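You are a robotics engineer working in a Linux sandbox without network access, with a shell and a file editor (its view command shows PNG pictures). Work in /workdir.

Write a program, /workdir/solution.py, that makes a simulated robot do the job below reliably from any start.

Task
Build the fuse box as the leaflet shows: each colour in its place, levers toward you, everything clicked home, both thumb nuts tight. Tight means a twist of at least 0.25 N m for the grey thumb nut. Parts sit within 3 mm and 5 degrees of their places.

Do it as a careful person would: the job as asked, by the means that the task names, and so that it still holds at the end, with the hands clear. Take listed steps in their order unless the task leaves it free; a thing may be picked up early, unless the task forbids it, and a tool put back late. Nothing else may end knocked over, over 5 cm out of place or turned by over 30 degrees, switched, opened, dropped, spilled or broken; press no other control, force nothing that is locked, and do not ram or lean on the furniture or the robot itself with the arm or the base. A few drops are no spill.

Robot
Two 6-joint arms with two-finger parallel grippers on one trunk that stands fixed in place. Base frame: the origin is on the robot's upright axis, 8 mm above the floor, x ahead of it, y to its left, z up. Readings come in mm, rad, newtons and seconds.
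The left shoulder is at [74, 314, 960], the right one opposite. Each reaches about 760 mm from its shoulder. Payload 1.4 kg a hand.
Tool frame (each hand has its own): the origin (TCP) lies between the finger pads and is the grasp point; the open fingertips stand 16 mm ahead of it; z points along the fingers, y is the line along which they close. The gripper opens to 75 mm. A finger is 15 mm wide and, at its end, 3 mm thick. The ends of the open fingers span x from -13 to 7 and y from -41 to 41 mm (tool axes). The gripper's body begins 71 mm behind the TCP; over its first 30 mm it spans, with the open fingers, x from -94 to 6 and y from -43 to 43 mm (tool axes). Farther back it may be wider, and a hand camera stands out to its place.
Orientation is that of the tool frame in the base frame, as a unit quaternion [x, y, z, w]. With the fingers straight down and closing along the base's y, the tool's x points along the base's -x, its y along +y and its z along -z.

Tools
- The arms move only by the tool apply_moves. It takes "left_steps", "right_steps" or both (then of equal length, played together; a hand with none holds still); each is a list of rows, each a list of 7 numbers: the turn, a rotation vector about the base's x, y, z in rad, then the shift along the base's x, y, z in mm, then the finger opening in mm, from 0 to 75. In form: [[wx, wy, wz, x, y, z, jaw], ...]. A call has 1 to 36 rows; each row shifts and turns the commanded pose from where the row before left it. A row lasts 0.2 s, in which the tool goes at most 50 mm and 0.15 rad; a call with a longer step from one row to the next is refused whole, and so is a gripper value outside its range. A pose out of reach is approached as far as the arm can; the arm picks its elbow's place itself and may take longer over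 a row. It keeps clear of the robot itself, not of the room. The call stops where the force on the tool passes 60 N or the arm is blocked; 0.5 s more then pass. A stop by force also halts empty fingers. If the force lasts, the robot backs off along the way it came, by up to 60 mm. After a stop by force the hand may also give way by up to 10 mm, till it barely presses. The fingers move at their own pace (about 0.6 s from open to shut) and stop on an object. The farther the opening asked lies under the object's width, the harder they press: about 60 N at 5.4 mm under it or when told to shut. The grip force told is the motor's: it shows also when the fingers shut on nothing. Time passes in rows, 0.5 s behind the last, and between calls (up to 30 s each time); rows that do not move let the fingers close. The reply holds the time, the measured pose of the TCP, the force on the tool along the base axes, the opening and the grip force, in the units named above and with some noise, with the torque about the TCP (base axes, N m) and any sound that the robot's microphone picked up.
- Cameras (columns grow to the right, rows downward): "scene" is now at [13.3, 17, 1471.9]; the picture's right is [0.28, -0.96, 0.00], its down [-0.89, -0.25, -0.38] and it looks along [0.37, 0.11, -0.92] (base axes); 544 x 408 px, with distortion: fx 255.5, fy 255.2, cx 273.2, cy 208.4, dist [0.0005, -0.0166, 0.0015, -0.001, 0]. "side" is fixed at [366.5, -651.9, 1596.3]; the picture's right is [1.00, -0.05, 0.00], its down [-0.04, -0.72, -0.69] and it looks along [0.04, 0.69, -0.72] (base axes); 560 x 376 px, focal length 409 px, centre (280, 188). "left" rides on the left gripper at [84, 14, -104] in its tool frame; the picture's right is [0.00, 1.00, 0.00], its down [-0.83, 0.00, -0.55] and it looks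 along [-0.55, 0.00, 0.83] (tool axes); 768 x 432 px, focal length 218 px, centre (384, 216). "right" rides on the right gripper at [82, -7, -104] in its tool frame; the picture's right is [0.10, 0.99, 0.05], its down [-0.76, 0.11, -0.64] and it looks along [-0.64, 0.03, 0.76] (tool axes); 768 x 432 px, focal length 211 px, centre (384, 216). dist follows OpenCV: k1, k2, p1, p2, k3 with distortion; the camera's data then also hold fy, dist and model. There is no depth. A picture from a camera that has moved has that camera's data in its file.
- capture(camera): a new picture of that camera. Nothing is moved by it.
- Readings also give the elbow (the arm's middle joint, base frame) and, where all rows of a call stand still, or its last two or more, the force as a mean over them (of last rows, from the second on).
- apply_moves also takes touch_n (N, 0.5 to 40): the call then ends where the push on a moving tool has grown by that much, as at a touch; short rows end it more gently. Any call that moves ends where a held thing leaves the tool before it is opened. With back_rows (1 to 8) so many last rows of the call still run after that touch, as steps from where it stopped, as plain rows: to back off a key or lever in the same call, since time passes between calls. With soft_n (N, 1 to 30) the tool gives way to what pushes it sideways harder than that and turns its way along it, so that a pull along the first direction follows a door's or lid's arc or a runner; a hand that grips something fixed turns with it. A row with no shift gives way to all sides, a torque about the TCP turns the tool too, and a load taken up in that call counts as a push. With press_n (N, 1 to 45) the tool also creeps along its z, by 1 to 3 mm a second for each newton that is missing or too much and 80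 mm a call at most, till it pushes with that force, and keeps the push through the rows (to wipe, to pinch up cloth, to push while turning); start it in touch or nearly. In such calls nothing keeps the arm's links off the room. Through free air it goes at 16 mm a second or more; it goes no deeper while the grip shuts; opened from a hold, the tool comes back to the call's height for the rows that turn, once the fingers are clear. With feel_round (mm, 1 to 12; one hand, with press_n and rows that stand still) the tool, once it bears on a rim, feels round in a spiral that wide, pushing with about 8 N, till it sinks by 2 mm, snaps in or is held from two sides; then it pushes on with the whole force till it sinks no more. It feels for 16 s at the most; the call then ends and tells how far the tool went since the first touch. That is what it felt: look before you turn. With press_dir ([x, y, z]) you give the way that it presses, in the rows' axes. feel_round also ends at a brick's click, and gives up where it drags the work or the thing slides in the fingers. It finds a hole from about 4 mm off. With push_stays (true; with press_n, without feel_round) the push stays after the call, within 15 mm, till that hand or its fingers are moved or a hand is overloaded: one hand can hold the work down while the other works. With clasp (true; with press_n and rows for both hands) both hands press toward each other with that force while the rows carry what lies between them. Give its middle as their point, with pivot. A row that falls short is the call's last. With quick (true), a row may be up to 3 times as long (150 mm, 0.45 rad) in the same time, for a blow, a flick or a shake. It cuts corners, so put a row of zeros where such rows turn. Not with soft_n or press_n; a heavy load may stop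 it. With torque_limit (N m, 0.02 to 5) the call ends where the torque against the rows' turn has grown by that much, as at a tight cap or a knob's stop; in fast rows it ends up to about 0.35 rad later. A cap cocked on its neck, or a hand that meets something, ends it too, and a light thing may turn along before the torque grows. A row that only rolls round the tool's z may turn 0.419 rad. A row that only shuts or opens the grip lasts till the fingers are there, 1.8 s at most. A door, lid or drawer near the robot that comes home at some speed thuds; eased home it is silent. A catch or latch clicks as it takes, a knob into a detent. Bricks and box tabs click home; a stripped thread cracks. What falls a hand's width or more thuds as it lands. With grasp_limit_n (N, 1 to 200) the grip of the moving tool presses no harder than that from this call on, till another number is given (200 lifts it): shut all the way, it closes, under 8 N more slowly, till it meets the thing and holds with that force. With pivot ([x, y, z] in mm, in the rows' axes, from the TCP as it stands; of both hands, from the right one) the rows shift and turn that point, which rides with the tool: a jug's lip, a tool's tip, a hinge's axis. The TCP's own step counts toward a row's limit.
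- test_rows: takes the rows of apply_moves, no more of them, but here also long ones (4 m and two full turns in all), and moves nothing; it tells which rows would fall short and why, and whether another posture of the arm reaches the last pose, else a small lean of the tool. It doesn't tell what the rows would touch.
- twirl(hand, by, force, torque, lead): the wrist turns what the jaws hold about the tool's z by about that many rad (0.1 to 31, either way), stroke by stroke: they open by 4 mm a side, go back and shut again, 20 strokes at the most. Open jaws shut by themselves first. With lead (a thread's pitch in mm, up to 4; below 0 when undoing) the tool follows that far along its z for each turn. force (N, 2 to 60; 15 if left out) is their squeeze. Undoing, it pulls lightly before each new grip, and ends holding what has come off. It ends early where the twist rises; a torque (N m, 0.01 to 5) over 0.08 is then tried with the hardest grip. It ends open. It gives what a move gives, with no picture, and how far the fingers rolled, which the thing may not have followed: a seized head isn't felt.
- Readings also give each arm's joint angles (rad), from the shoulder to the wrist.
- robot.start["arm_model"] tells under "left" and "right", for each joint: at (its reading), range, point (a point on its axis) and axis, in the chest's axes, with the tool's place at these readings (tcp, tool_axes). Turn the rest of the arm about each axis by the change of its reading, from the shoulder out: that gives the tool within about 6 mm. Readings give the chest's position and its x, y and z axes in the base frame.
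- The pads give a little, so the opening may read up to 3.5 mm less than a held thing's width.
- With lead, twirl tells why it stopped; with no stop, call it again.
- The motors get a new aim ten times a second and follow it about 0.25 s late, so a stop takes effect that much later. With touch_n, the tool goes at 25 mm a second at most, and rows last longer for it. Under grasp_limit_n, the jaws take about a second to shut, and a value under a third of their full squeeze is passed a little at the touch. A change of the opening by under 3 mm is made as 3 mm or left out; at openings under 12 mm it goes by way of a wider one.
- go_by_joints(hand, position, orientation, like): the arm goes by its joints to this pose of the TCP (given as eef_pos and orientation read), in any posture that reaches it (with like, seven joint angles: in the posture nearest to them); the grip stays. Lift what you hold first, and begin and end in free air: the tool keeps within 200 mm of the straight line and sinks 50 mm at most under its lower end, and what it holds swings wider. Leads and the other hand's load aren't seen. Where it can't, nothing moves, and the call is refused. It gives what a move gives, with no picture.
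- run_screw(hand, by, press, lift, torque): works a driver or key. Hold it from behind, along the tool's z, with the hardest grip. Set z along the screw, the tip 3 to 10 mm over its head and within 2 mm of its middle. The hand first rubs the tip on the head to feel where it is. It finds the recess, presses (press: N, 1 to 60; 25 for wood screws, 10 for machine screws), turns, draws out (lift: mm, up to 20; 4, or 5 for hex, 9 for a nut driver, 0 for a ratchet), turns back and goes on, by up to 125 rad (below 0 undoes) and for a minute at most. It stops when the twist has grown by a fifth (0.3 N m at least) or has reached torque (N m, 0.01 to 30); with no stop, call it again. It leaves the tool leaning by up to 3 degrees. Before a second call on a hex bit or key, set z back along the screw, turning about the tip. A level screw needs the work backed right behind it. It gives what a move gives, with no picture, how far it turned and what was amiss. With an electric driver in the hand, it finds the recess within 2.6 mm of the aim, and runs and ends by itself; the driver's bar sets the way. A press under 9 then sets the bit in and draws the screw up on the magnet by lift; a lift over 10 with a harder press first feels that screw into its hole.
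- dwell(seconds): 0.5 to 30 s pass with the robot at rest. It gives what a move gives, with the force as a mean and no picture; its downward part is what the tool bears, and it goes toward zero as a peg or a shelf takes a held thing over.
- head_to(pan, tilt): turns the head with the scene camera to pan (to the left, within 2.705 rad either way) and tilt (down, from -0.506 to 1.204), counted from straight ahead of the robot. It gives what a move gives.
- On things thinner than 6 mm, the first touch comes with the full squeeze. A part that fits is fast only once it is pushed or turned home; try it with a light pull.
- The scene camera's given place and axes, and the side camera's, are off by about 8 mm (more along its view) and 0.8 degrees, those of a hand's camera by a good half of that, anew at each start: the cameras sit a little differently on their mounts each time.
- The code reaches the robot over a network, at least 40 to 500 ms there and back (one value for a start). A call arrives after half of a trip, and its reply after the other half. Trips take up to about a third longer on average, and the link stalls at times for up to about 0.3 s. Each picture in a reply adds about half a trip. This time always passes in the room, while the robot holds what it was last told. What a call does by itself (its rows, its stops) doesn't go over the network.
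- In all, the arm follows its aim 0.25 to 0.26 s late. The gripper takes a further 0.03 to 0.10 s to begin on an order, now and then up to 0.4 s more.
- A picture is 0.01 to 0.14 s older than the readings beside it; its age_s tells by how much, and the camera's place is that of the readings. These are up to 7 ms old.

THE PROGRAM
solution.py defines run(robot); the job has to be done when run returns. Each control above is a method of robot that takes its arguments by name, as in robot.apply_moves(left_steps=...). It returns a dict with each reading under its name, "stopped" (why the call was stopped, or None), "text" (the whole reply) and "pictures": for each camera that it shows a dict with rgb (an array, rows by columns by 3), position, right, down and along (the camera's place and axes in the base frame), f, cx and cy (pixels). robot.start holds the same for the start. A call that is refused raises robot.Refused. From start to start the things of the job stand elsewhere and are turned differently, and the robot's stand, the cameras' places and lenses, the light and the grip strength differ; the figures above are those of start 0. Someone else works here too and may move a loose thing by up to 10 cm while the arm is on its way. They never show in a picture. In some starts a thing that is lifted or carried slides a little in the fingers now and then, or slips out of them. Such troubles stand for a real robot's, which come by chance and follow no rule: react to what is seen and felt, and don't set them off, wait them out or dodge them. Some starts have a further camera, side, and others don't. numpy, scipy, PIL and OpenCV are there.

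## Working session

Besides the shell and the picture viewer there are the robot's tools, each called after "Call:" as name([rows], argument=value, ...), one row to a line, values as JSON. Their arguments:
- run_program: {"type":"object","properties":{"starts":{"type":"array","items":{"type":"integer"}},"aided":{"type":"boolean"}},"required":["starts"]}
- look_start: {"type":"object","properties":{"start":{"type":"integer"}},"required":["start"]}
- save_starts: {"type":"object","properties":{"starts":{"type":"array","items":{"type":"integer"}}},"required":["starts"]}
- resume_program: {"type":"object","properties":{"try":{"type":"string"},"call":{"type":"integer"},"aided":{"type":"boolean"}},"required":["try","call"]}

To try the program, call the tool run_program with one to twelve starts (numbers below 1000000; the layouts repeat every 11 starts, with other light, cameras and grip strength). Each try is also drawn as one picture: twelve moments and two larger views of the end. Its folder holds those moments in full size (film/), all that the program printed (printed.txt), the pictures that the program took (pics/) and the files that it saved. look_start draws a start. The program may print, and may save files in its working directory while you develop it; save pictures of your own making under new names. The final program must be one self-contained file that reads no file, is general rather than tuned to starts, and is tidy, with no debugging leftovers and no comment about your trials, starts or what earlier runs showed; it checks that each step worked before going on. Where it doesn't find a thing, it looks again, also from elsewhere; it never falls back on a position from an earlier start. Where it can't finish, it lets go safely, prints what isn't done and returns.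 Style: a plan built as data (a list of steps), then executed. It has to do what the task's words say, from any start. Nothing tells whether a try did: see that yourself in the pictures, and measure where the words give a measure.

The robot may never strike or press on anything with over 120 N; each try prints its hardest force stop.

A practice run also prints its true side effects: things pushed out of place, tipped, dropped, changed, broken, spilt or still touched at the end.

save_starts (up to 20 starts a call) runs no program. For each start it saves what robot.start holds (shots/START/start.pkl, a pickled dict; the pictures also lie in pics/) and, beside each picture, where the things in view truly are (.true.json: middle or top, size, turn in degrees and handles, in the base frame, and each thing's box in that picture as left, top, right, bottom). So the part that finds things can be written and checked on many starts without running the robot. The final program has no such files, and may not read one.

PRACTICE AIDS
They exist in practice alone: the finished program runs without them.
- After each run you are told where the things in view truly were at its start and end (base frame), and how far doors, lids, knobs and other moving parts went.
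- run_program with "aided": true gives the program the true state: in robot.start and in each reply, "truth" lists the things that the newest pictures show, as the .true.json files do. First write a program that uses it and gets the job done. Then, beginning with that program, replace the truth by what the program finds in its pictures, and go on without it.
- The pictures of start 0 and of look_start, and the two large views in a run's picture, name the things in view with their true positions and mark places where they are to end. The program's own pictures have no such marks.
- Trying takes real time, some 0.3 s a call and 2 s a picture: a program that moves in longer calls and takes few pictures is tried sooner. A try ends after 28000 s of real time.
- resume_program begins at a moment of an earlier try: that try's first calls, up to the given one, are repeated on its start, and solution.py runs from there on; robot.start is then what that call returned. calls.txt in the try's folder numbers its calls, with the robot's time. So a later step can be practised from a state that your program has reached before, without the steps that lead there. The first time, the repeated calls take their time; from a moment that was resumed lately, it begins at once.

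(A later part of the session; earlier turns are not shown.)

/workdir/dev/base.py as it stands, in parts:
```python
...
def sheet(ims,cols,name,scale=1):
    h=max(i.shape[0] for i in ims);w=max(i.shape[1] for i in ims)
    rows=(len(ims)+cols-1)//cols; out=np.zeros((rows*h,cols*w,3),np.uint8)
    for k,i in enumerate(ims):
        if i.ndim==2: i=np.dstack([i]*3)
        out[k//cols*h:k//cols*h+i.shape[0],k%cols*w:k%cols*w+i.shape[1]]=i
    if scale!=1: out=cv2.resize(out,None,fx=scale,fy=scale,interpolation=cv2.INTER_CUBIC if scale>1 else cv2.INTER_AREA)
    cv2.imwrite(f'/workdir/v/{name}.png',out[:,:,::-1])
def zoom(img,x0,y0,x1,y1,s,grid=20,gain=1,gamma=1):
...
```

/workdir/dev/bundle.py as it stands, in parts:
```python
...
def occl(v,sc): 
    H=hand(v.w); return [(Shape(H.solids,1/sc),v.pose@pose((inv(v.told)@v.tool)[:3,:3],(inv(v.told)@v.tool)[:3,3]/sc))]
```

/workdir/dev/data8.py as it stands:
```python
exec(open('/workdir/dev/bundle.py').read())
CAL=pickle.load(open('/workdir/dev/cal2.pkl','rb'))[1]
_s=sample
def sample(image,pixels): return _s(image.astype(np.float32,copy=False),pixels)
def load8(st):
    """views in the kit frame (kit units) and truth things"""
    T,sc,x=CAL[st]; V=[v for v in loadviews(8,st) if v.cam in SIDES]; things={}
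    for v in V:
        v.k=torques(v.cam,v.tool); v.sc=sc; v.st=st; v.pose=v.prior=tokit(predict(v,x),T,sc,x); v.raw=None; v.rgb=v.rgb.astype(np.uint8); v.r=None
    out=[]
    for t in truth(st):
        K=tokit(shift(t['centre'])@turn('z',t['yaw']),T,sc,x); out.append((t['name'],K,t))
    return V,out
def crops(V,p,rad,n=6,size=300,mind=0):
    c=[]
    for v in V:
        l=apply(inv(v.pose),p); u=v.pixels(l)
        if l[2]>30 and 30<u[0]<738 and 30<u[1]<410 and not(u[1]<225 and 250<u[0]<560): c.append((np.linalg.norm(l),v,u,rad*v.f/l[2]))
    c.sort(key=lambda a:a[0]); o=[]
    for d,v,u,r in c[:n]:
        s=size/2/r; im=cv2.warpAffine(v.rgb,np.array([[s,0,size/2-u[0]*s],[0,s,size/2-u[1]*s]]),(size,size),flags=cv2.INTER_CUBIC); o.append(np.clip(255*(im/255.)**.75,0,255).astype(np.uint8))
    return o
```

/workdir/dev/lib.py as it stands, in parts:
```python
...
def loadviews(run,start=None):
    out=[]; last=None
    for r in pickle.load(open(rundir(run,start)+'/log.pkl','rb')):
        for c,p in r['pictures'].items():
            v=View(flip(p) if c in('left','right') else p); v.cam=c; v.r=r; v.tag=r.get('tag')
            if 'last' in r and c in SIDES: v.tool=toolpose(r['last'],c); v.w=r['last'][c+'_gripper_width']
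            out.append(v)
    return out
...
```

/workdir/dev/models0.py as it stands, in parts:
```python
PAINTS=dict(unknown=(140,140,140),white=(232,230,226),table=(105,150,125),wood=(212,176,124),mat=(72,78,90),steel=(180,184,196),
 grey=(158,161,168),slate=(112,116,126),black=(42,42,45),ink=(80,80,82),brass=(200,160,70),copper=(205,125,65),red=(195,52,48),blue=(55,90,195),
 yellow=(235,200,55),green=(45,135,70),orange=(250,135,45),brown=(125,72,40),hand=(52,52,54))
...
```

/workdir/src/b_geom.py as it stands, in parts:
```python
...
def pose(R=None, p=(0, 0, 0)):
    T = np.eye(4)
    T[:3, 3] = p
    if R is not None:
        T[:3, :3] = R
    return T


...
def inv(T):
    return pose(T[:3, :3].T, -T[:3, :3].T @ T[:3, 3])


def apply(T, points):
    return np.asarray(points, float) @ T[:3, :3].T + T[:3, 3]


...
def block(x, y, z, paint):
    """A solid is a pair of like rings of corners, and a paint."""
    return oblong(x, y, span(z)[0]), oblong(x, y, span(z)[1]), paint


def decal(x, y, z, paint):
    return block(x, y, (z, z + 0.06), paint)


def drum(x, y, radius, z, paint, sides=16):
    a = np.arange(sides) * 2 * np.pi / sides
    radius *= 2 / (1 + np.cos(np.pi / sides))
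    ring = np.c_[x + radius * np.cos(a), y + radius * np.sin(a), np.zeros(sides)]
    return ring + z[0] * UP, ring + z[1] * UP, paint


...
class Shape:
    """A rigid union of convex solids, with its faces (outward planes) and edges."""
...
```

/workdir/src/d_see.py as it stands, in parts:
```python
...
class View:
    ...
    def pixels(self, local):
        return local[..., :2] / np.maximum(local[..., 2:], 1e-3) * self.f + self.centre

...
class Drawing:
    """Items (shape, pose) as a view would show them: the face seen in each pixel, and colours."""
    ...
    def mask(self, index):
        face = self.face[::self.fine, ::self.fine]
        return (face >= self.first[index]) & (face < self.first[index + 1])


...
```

View /workdir/v/a.png

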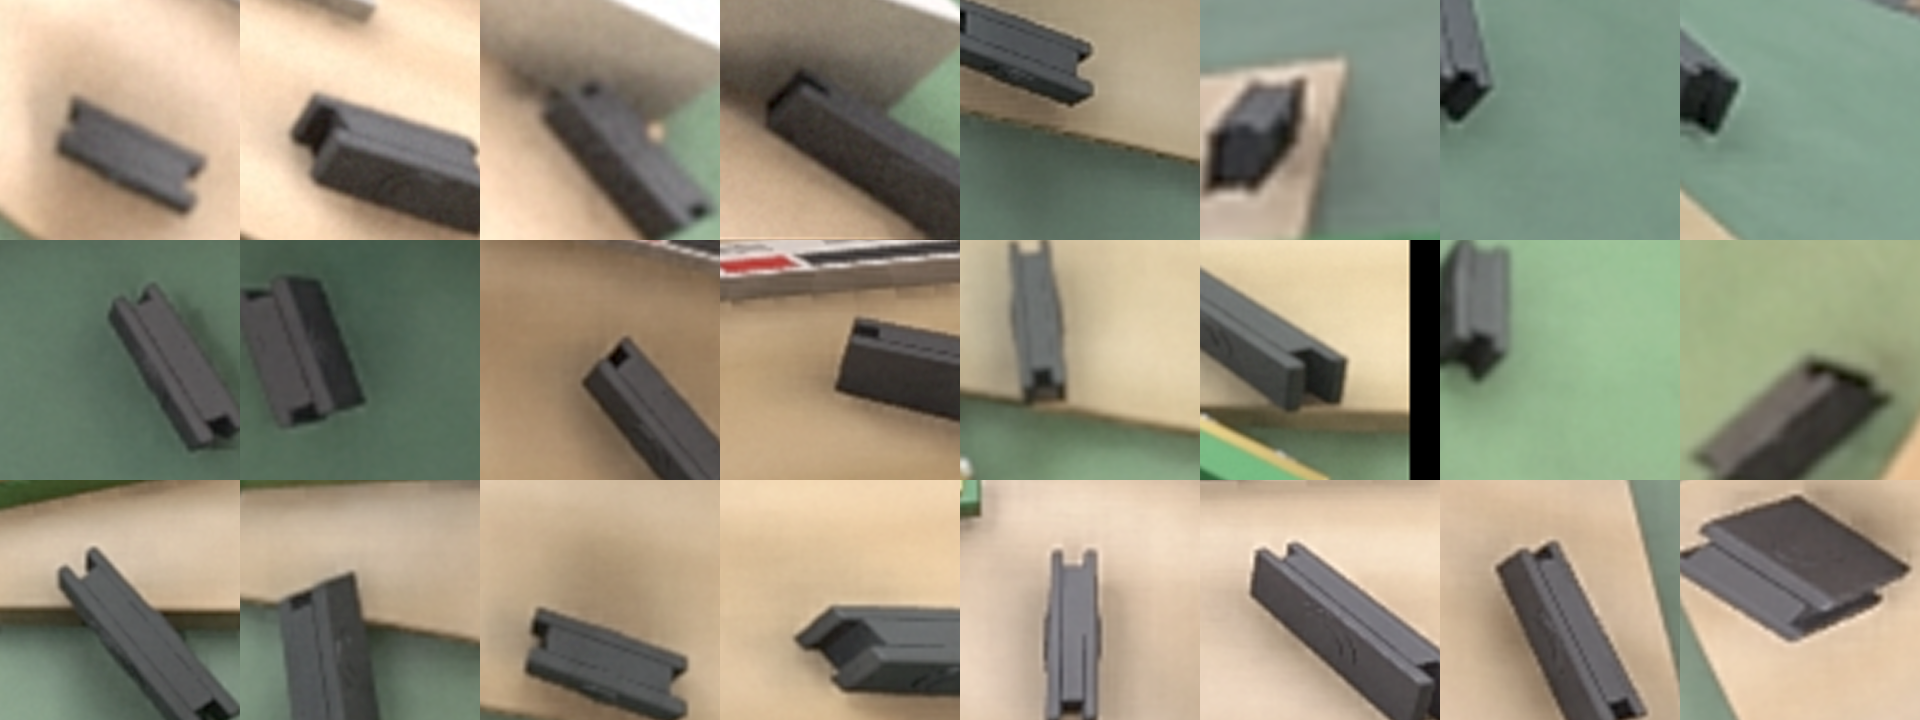

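View /workdir/v/b.png

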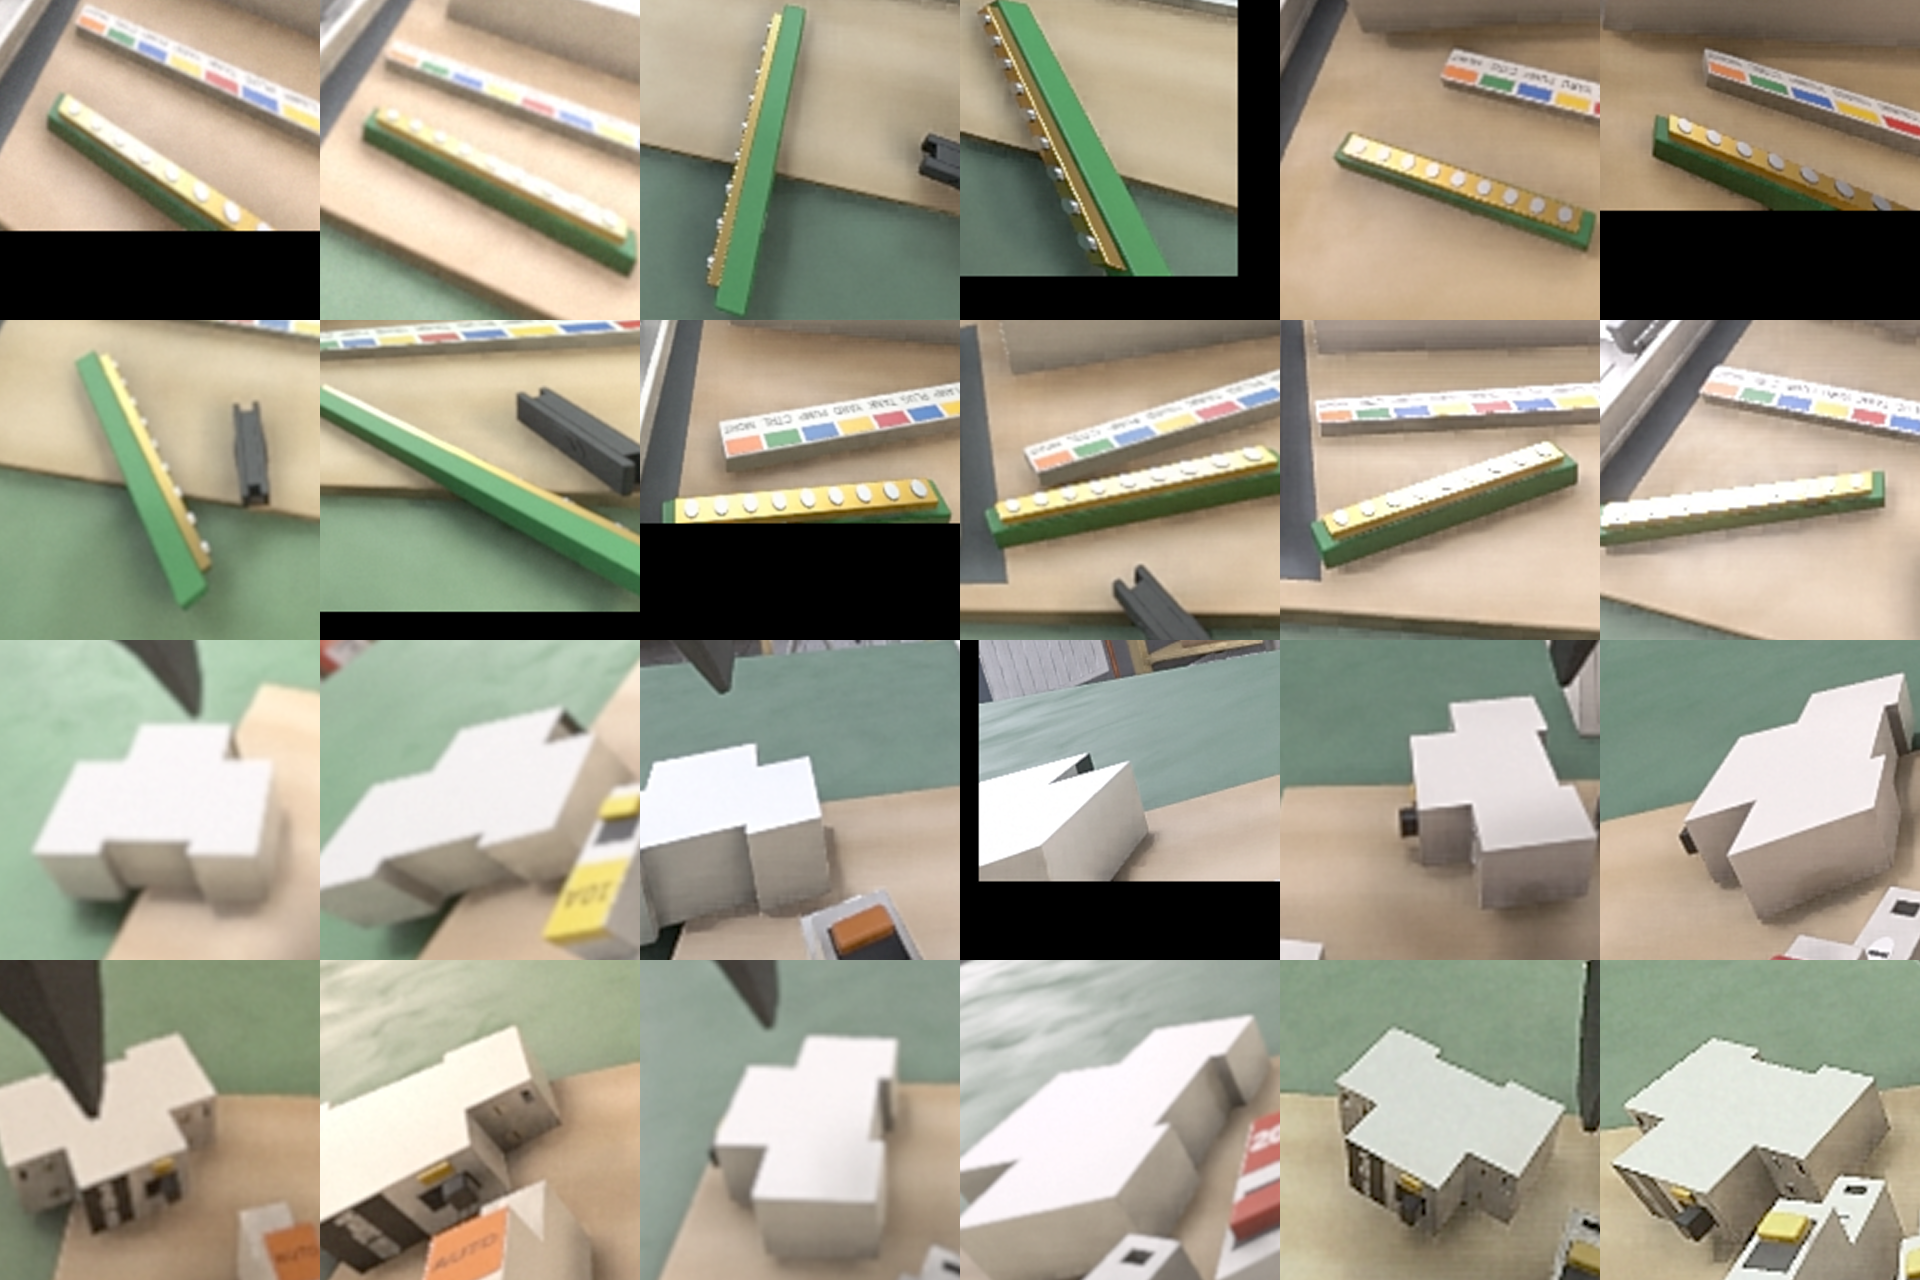

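```bash
cd /workdir && cat > /tmp/a.py <<'E'
exec(open('/workdir/dev/data8.py').read())
V4=loadviews(4); V6=loadviews(6)
def z(v,x0,y0,x1,y1,s): return zoom(v.rgb.astype(np.uint8),x0,y0,x1,y1,s,0,gamma=.8)
sheet([z(V4[i],0,60,768,432,1.25) for i in (19,20,21,22,23)]+[z(V6[i],0,60,768,432,1.25) for i in (23,25,27,29,30)],2,'a')
A=[]
for st in (3,10,6):
    V,th=load8(st)
    for n,K,t in th:
        if 'busbar' in n: A+=crops(V,K[:3,3],95,2,480)
sheet(A,4,'b')
E
python /tmp/a.py
```

```text
(no output)
```

View /workdir/v/a.png

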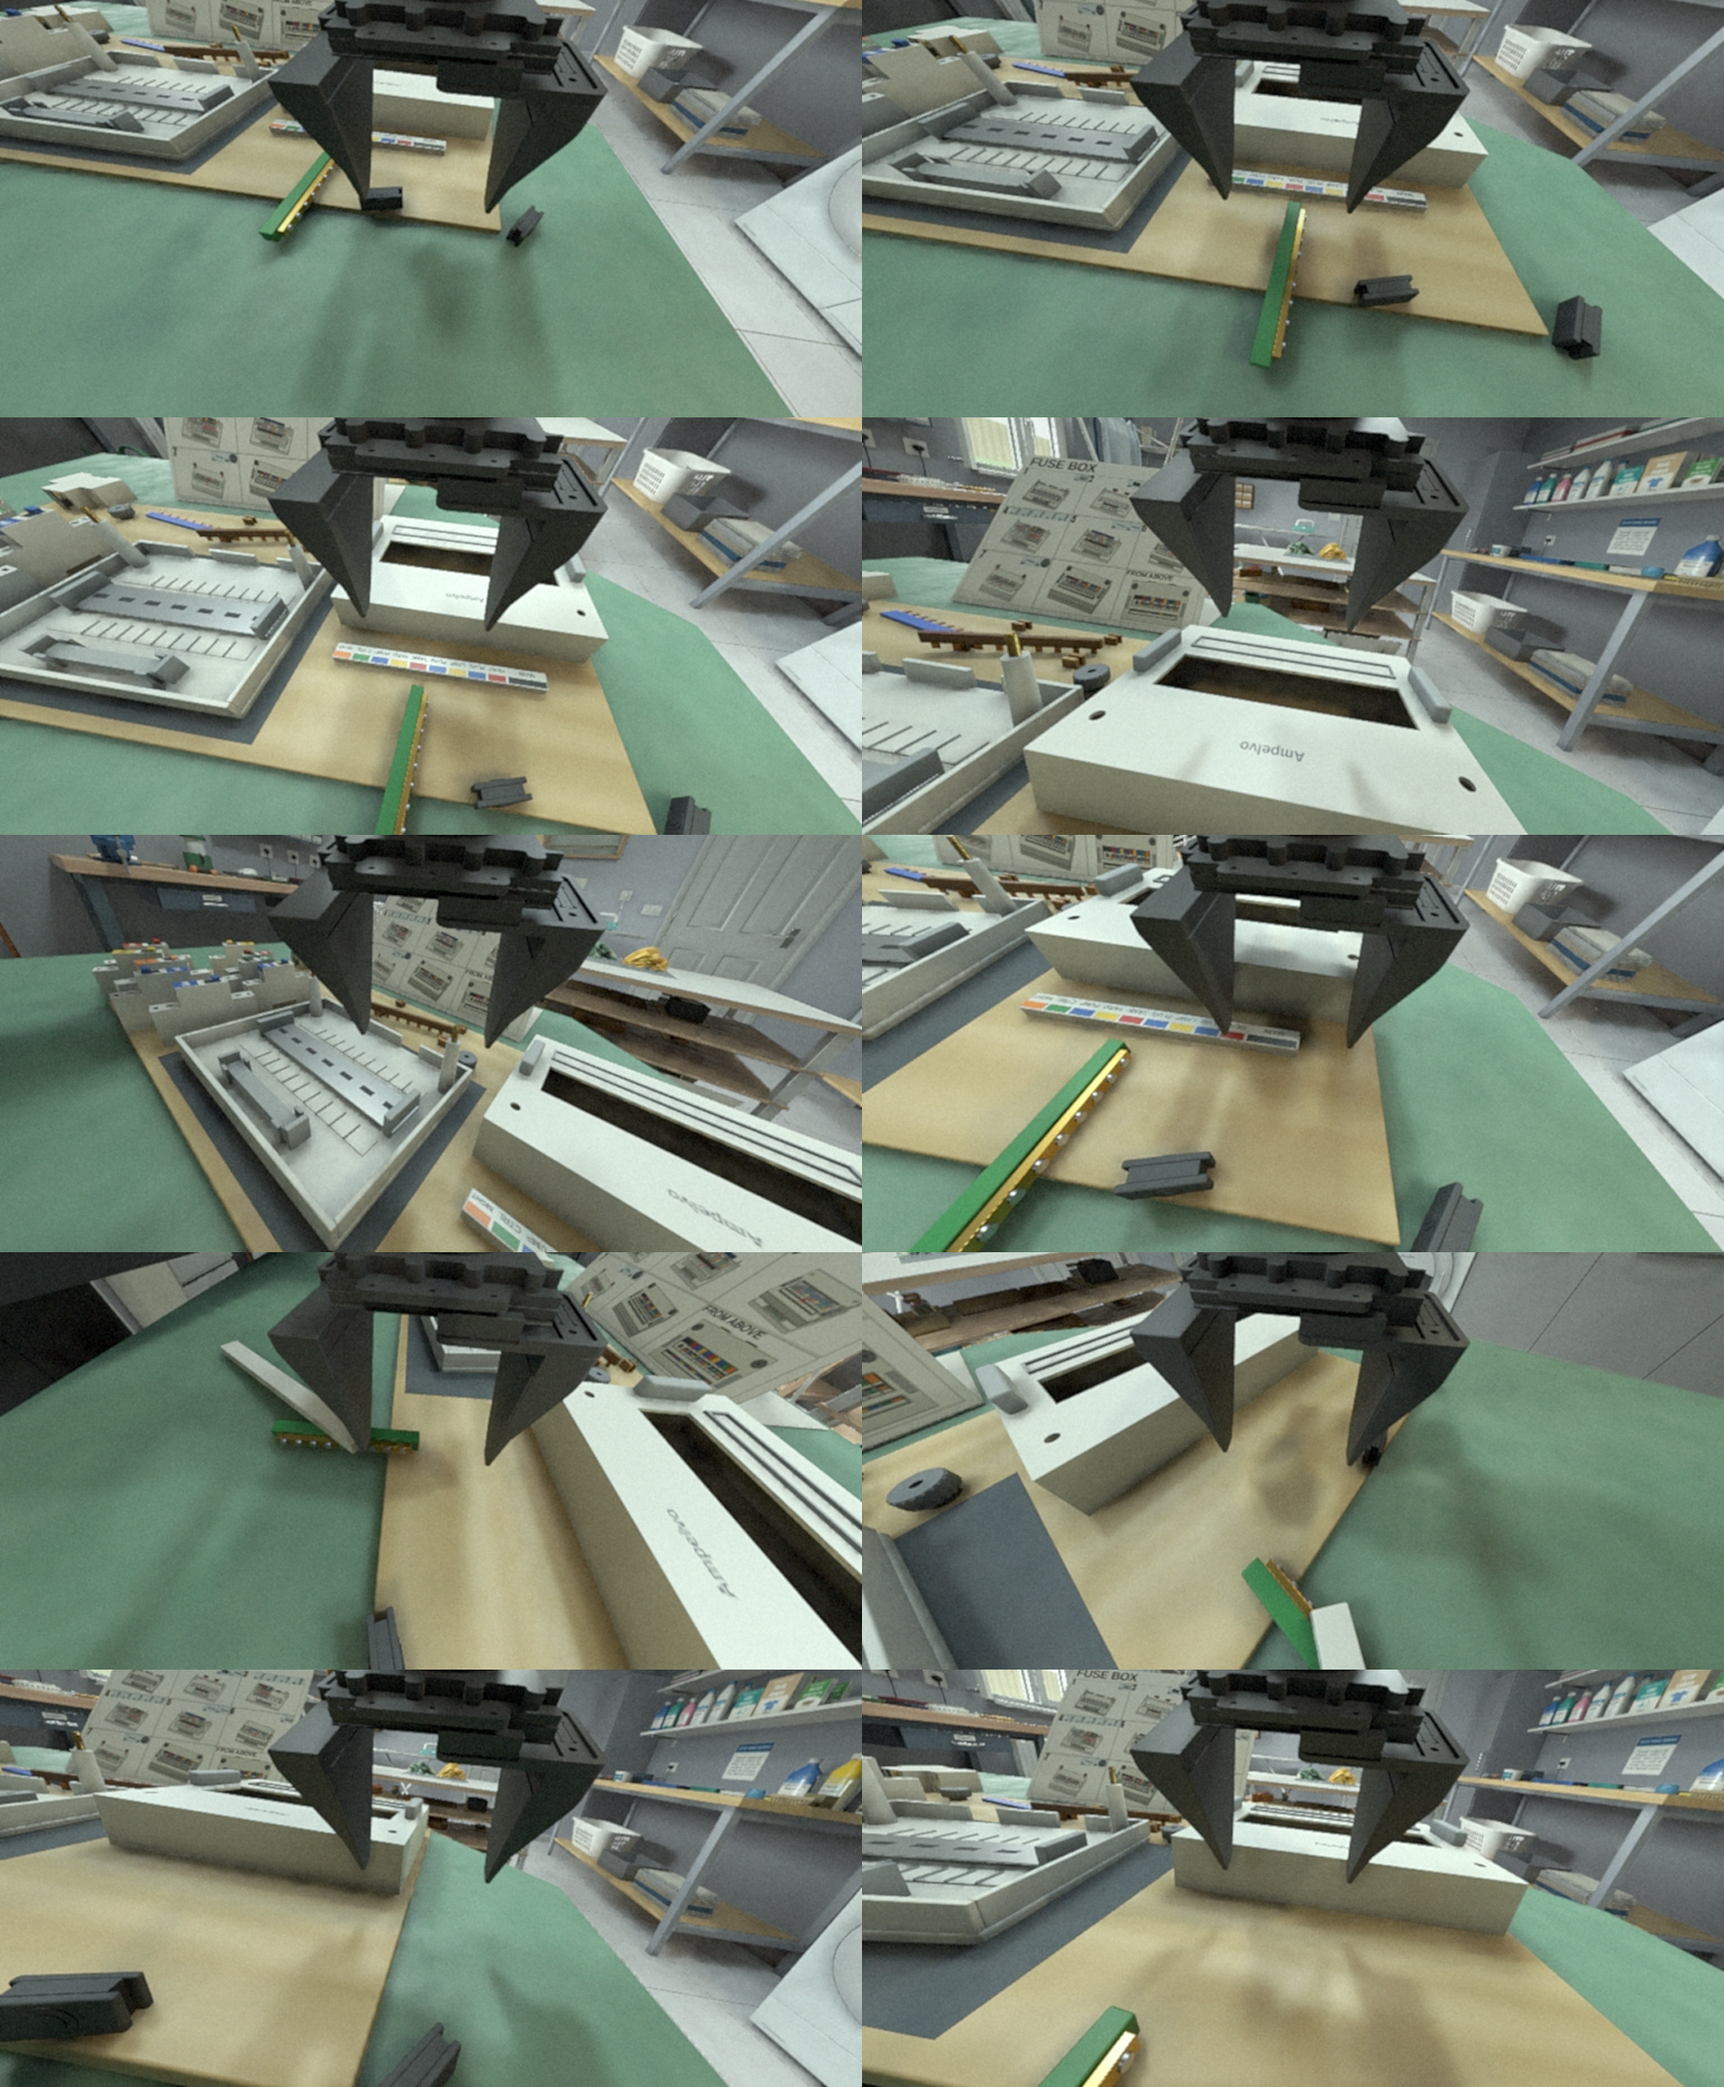

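View /workdir/v/b.png

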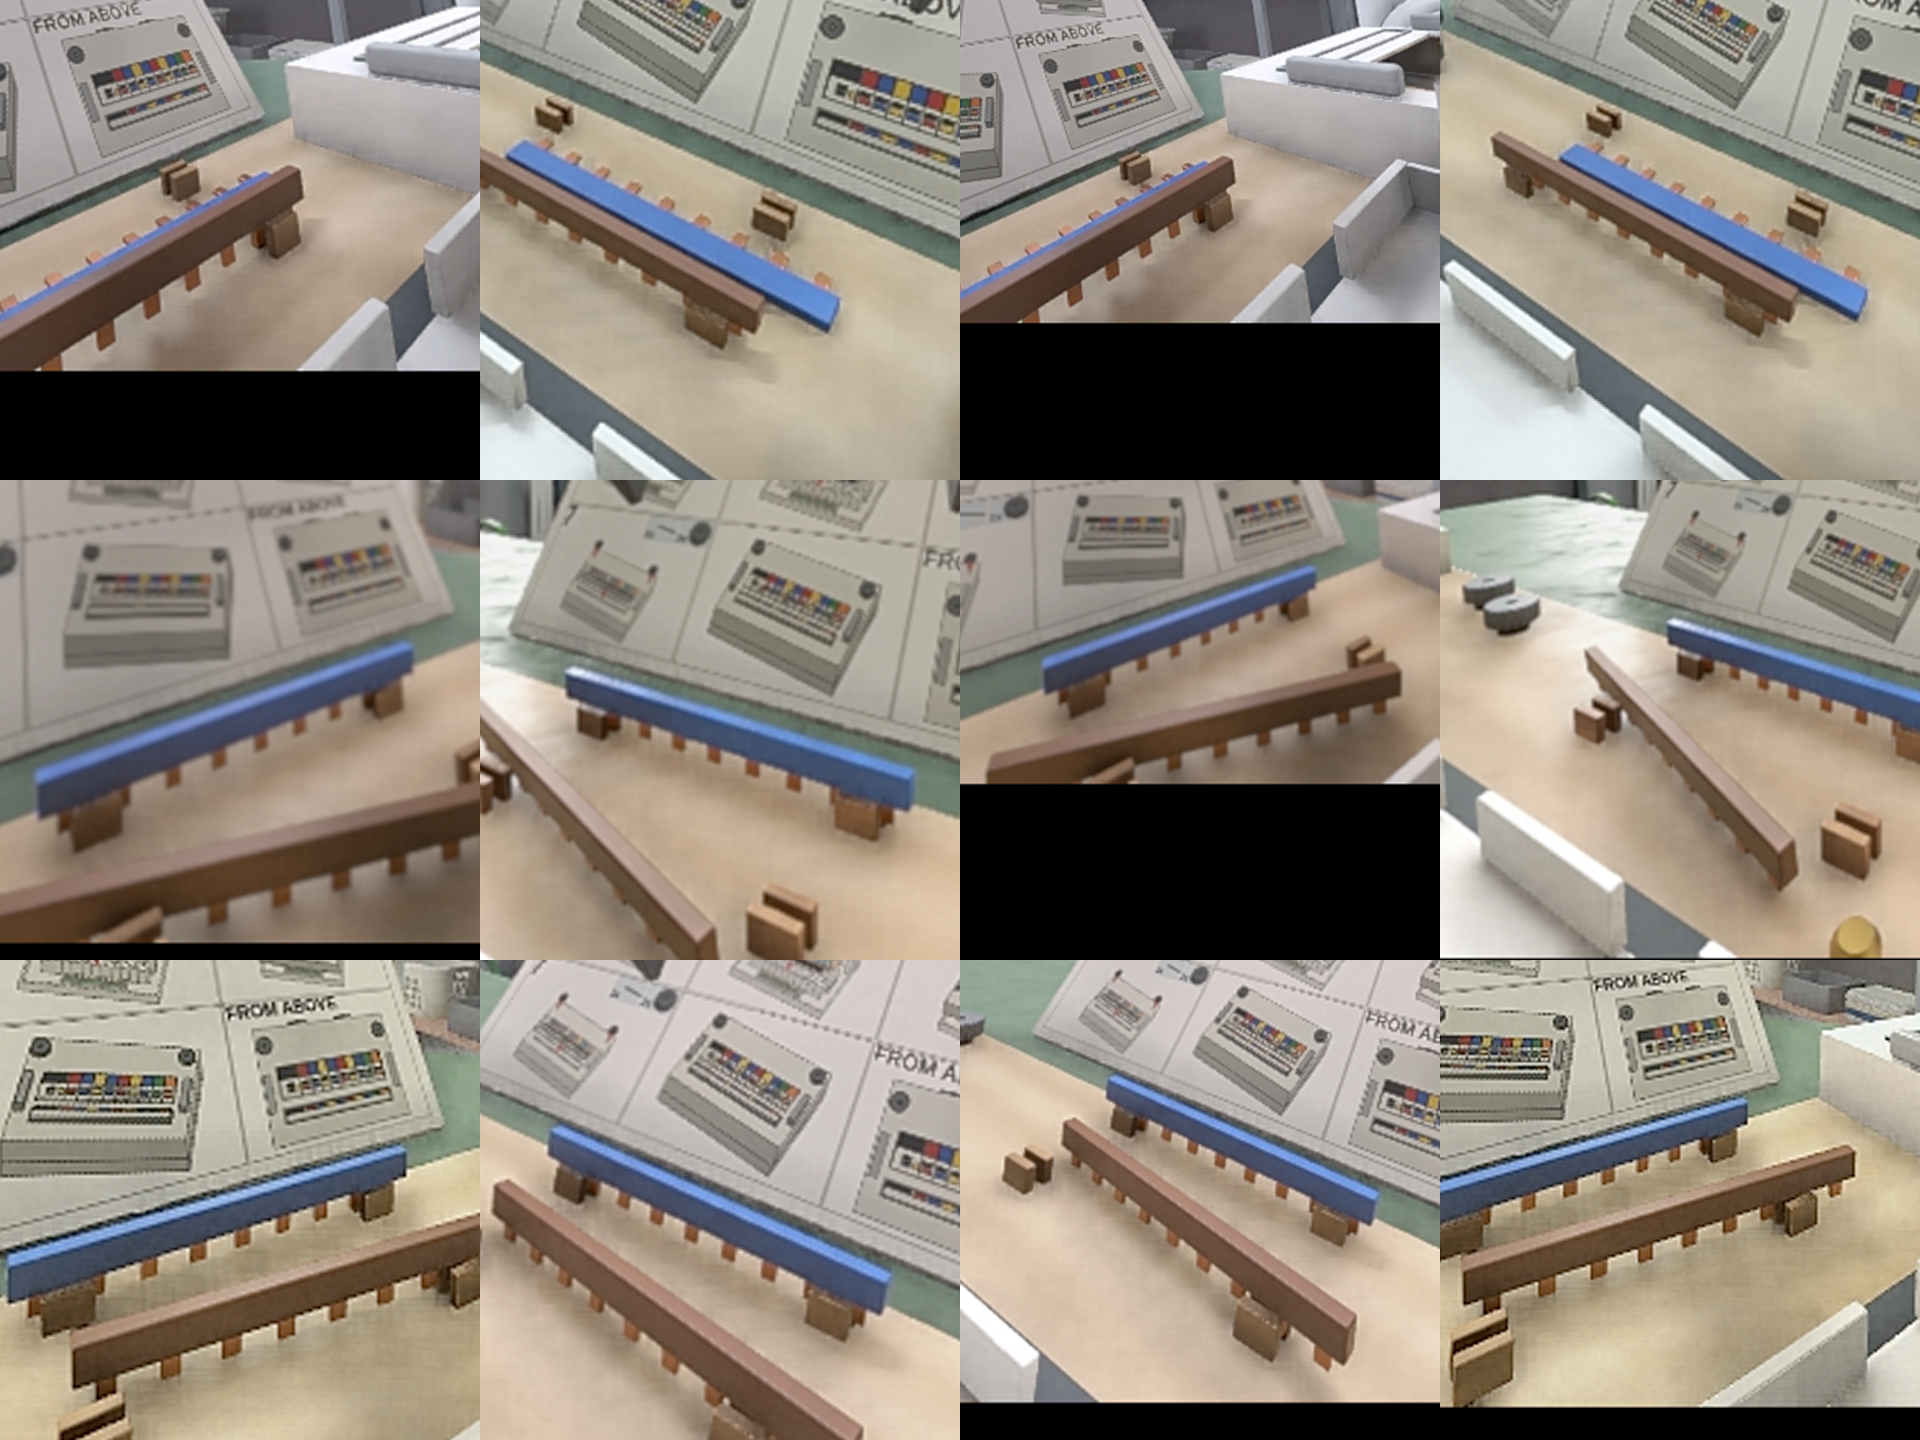

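```bash
cd /workdir && cat >> dev/models0.py <<'E'
BRK=dict(hw=8.55,L=43.5,nw=17.3,nz=4.4,sz=44.5,n=21.8,z=64.,l0=2.,lw=5.,s0=-17.5,s1=-2.,sw=6.3,v0=-16.,v1=-9.,vw=5.8,vz=69.,py=37.,pw=4.,pd=1.8,cy=28.,cr=3.)
def breaker(col,dz,hw,L,nw,nz,sz,n,z,l0,lw,s0,s1,sw,v0,v1,vw,vz,py,pw,pd,cy,cr):
    s=[block(hw,L,(nz,sz),'white'),block(hw,n,(sz,z),'white'),block(hw+.05,(l0,n+.1),(z-lw,z+.1),col),decal(sw,(s0,s1),z,'black'),block(vw,(v0,v1),(z,vz+dz),col)]
    s[2]=decal(hw,(l0,n),z,col); s+=[block(hw,(n,n+.06),(z-lw,z),col)]
    for k in(-1,1):
        s+=[block(hw,(k*nw,k*L),(0,nz),'white')]
        if col!='orange': s+=[decal(pw,(k*py-pd,k*py+pd),sz,'black')]
    return s
RCD=dict(hw=17.2,L=43.5,nw=17.3,nz=4.4,sz=44.5,n=21.8,z=64.,l0=2.,lw=5.,s0=-17.5,s1=-2.,sa=-12.,sb=4.,v0=-16.,v1=-9.,va=-10.,vb=2.,vz=72.,py=37.,pw=4.,pd=1.8,px=8.7,ba=8.,bb=14.,b0=-14.,b1=-6.,bz=66.)
def rcd(hw,L,nw,nz,sz,n,z,l0,lw,s0,s1,sa,sb,v0,v1,va,vb,vz,py,pw,pd,px,ba,bb,b0,b1,bz):
    s=[block(hw,L,(nz,sz),'white'),block(hw,n,(sz,z),'white'),decal(hw,(l0,n),z,'black'),block(hw,(n,n+.06),(z-lw,z),'black'),decal((sa,sb),(s0,s1),z,'black'),block((va,vb),(v0,v1),(z,vz),'black'),block((ba,bb),(b0,b1),(z,bz),'yellow')]
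    for k in(-1,1): s+=[block(hw,(k*nw,k*L),(0,nz),'white'),decal((px-pw,px+pw),(k*py-pd,k*py+pd),sz,'black')]
    return s
BUS=dict(L=78.4,w=2.9,h=10.5,t=8.7,tw=2.7,tt=.8,p=17.4)
def busbar(col,L,w,h,t,tw,tt,p): return [block(L,w,(0,h),col)]+[block((i*p-tw,i*p+tw),tt,(-t,0),'copper') for i in range(-4,5)]
EARTH=dict(L=53.3,w=5.8,h=8.7,l=49.5,bw=3.9,bz=13.5,sp=10.6,sr=2.7,sz=15.)
def earth(L,w,h,l,bw,bz,sp,sr,sz): return [block(L,w,(0,h),'green'),block(l,bw,(h,bz),'brass')]+[drum(i*sp,0,sr,(bz,sz),'steel',8) for i in range(-4,5)]
GROM=dict(L=17.4,w=5.4,i=2.4,h=16.8,c=13.5)
def grommet(L,w,i,h,c): return [block(c,i,(0,h-.01),'black')]+[block(L,(k*i,k*w),(0,h),'black') for k in(-1,1)]
STRIP=dict(L=95.7,w=6.,h=6.,p=17.4,g=1.2,y0=0.,y1=5.2)
ORDER=['red','blue','yellow','blue','red','yellow','blue','green','orange']
def strip(L,w,h,p,g,y0,y1): return [block(L,w,(0,h),'white'),decal((-5.5*p+g,-3.5*p-g),(y0,y1),h,'black')]+[decal(((i-3.5)*p+g,(i-2.5)*p-g),(y0,y1),h,c) for i,c in enumerate(ORDER)]
NUT=dict(r=13.,z0=5.,z1=13.,hr=7.,o=3.)
def nut(r,z0,z1,hr,o): return [drum(0,0,r,(z0,z1),'slate'),drum(0,0,hr,(0,z0),'slate',12),drum(0,0,o,(z1,z1+.06),'black',8)]
COVER=dict(W=124.,D=82.3,h=42.,t=3.,wx=98.,wy=24.,r0=108.,r1=117.,ra=-27.,rb=27.,rz=53.,cy=-48.,cw=6.5,ct=3.,cL=97.,cz=45.,px=108.25,py=55.7,hr=4.)
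def cover(W,D,h,t,wx,wy,r0,r1,ra,rb,rz,cy,cw,ct,cL,cz,px,py,hr):
    s=[]
    for k in(-1,1):
        s+=[block(W,(k*wy,k*D),(h-t,h),'white'),block((k*wx,k*W),wy,(h-t,h),'white'),block(W,(k*(D-t),k*D),(0,h-t),'white'),block((k*(W-t),k*W),D-t,(0,h-t),'white'),
            block((k*r0,k*r1),(ra,rb),(h,rz),'grey'),block(cL+ct,(cy+k*cw,cy+k*(cw+ct)),(h,cz),'white'),block((k*cL,k*(cL+ct)),(cy-cw,cy+cw),(h,cz),'white'),drum(k*px,py,hr,(h,h+.06),'black',8)]
    return s
HOLD=dict(L=6.,a=2.,b=5.5,h=12.)
def holder(L,a,b,h): return [block(L,(k*a,k*b),(0,h),'oak') for k in(-1,1)]
PAINTS['oak']=(150,100,55)
KINDS={c:(breaker,BRK,(c,dz)) for c,dz in dict(red=1.93,blue=.97,yellow=0,green=-.97,orange=-1.93).items()}
KINDS.update(rcd=(rcd,RCD,()),bluebar=(busbar,BUS,('blue',)),brownbar=(busbar,BUS,('brown',)),earth=(earth,EARTH,()),grommet=(grommet,GROM,()),strip=(strip,STRIP,()),nut=(nut,NUT,()),cover=(cover,COVER,()),holder=(holder,HOLD,()))
def kshape(k,sc=1.): f,P,a=KINDS[k]; return Shape(f(*a,**P),sc)
E
cat > /tmp/a.py <<'E'
exec(open('/workdir/dev/data8.py').read())
ims=[]
for st in (6,3):
    V,th=load8(st); X,Y=np.meshgrid(np.arange(-440,480,.5),np.arange(330,-150,-.5))
    acc=[]
    for v in V[::2]:
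        l=apply(inv(v.pose),np.dstack([X,Y,X*0-2])); u=v.pixels(l); ok=(l[...,2]>30)&(u>2).all(-1)&(u<v.size-2).all(-1)
        H=cv2.dilate(Drawing(v,occl(v,v.sc),fine=1).mask(0).astype(np.uint8),np.ones((21,21))); ok&=sample(H,u)<.5
        d=np.linalg.norm(l,axis=-1); w=ok*(v.pose[2,3]/d**3)**3; acc.append((sample(v.rgb,u)*w[...,None].astype(np.float32),w.astype(np.float32)))
        if len(acc)>1: acc=[(acc[0][0]+acc[1][0],acc[0][1]+acc[1][1])]
    im=(acc[0][0]/(acc[0][1][...,None]+1e-30)).clip(0,255).astype(np.uint8)
    for x in range(-400,480,50):
        for y in range(-100,330,50): cv2.circle(im,((x+440)*2,(330-y)*2),2,(255,0,0),-1)
        cv2.putText(im,str(x),((x+440)*2-15,950),0,.5,(255,0,0))
    for y in range(-100,330,50): cv2.putText(im,str(y),(0,(330-y)*2),0,.5,(255,0,0))
    ims.append(im)
sheet(ims,1,'a')
E
python /tmp/a.py
```

```text
(no output)
```

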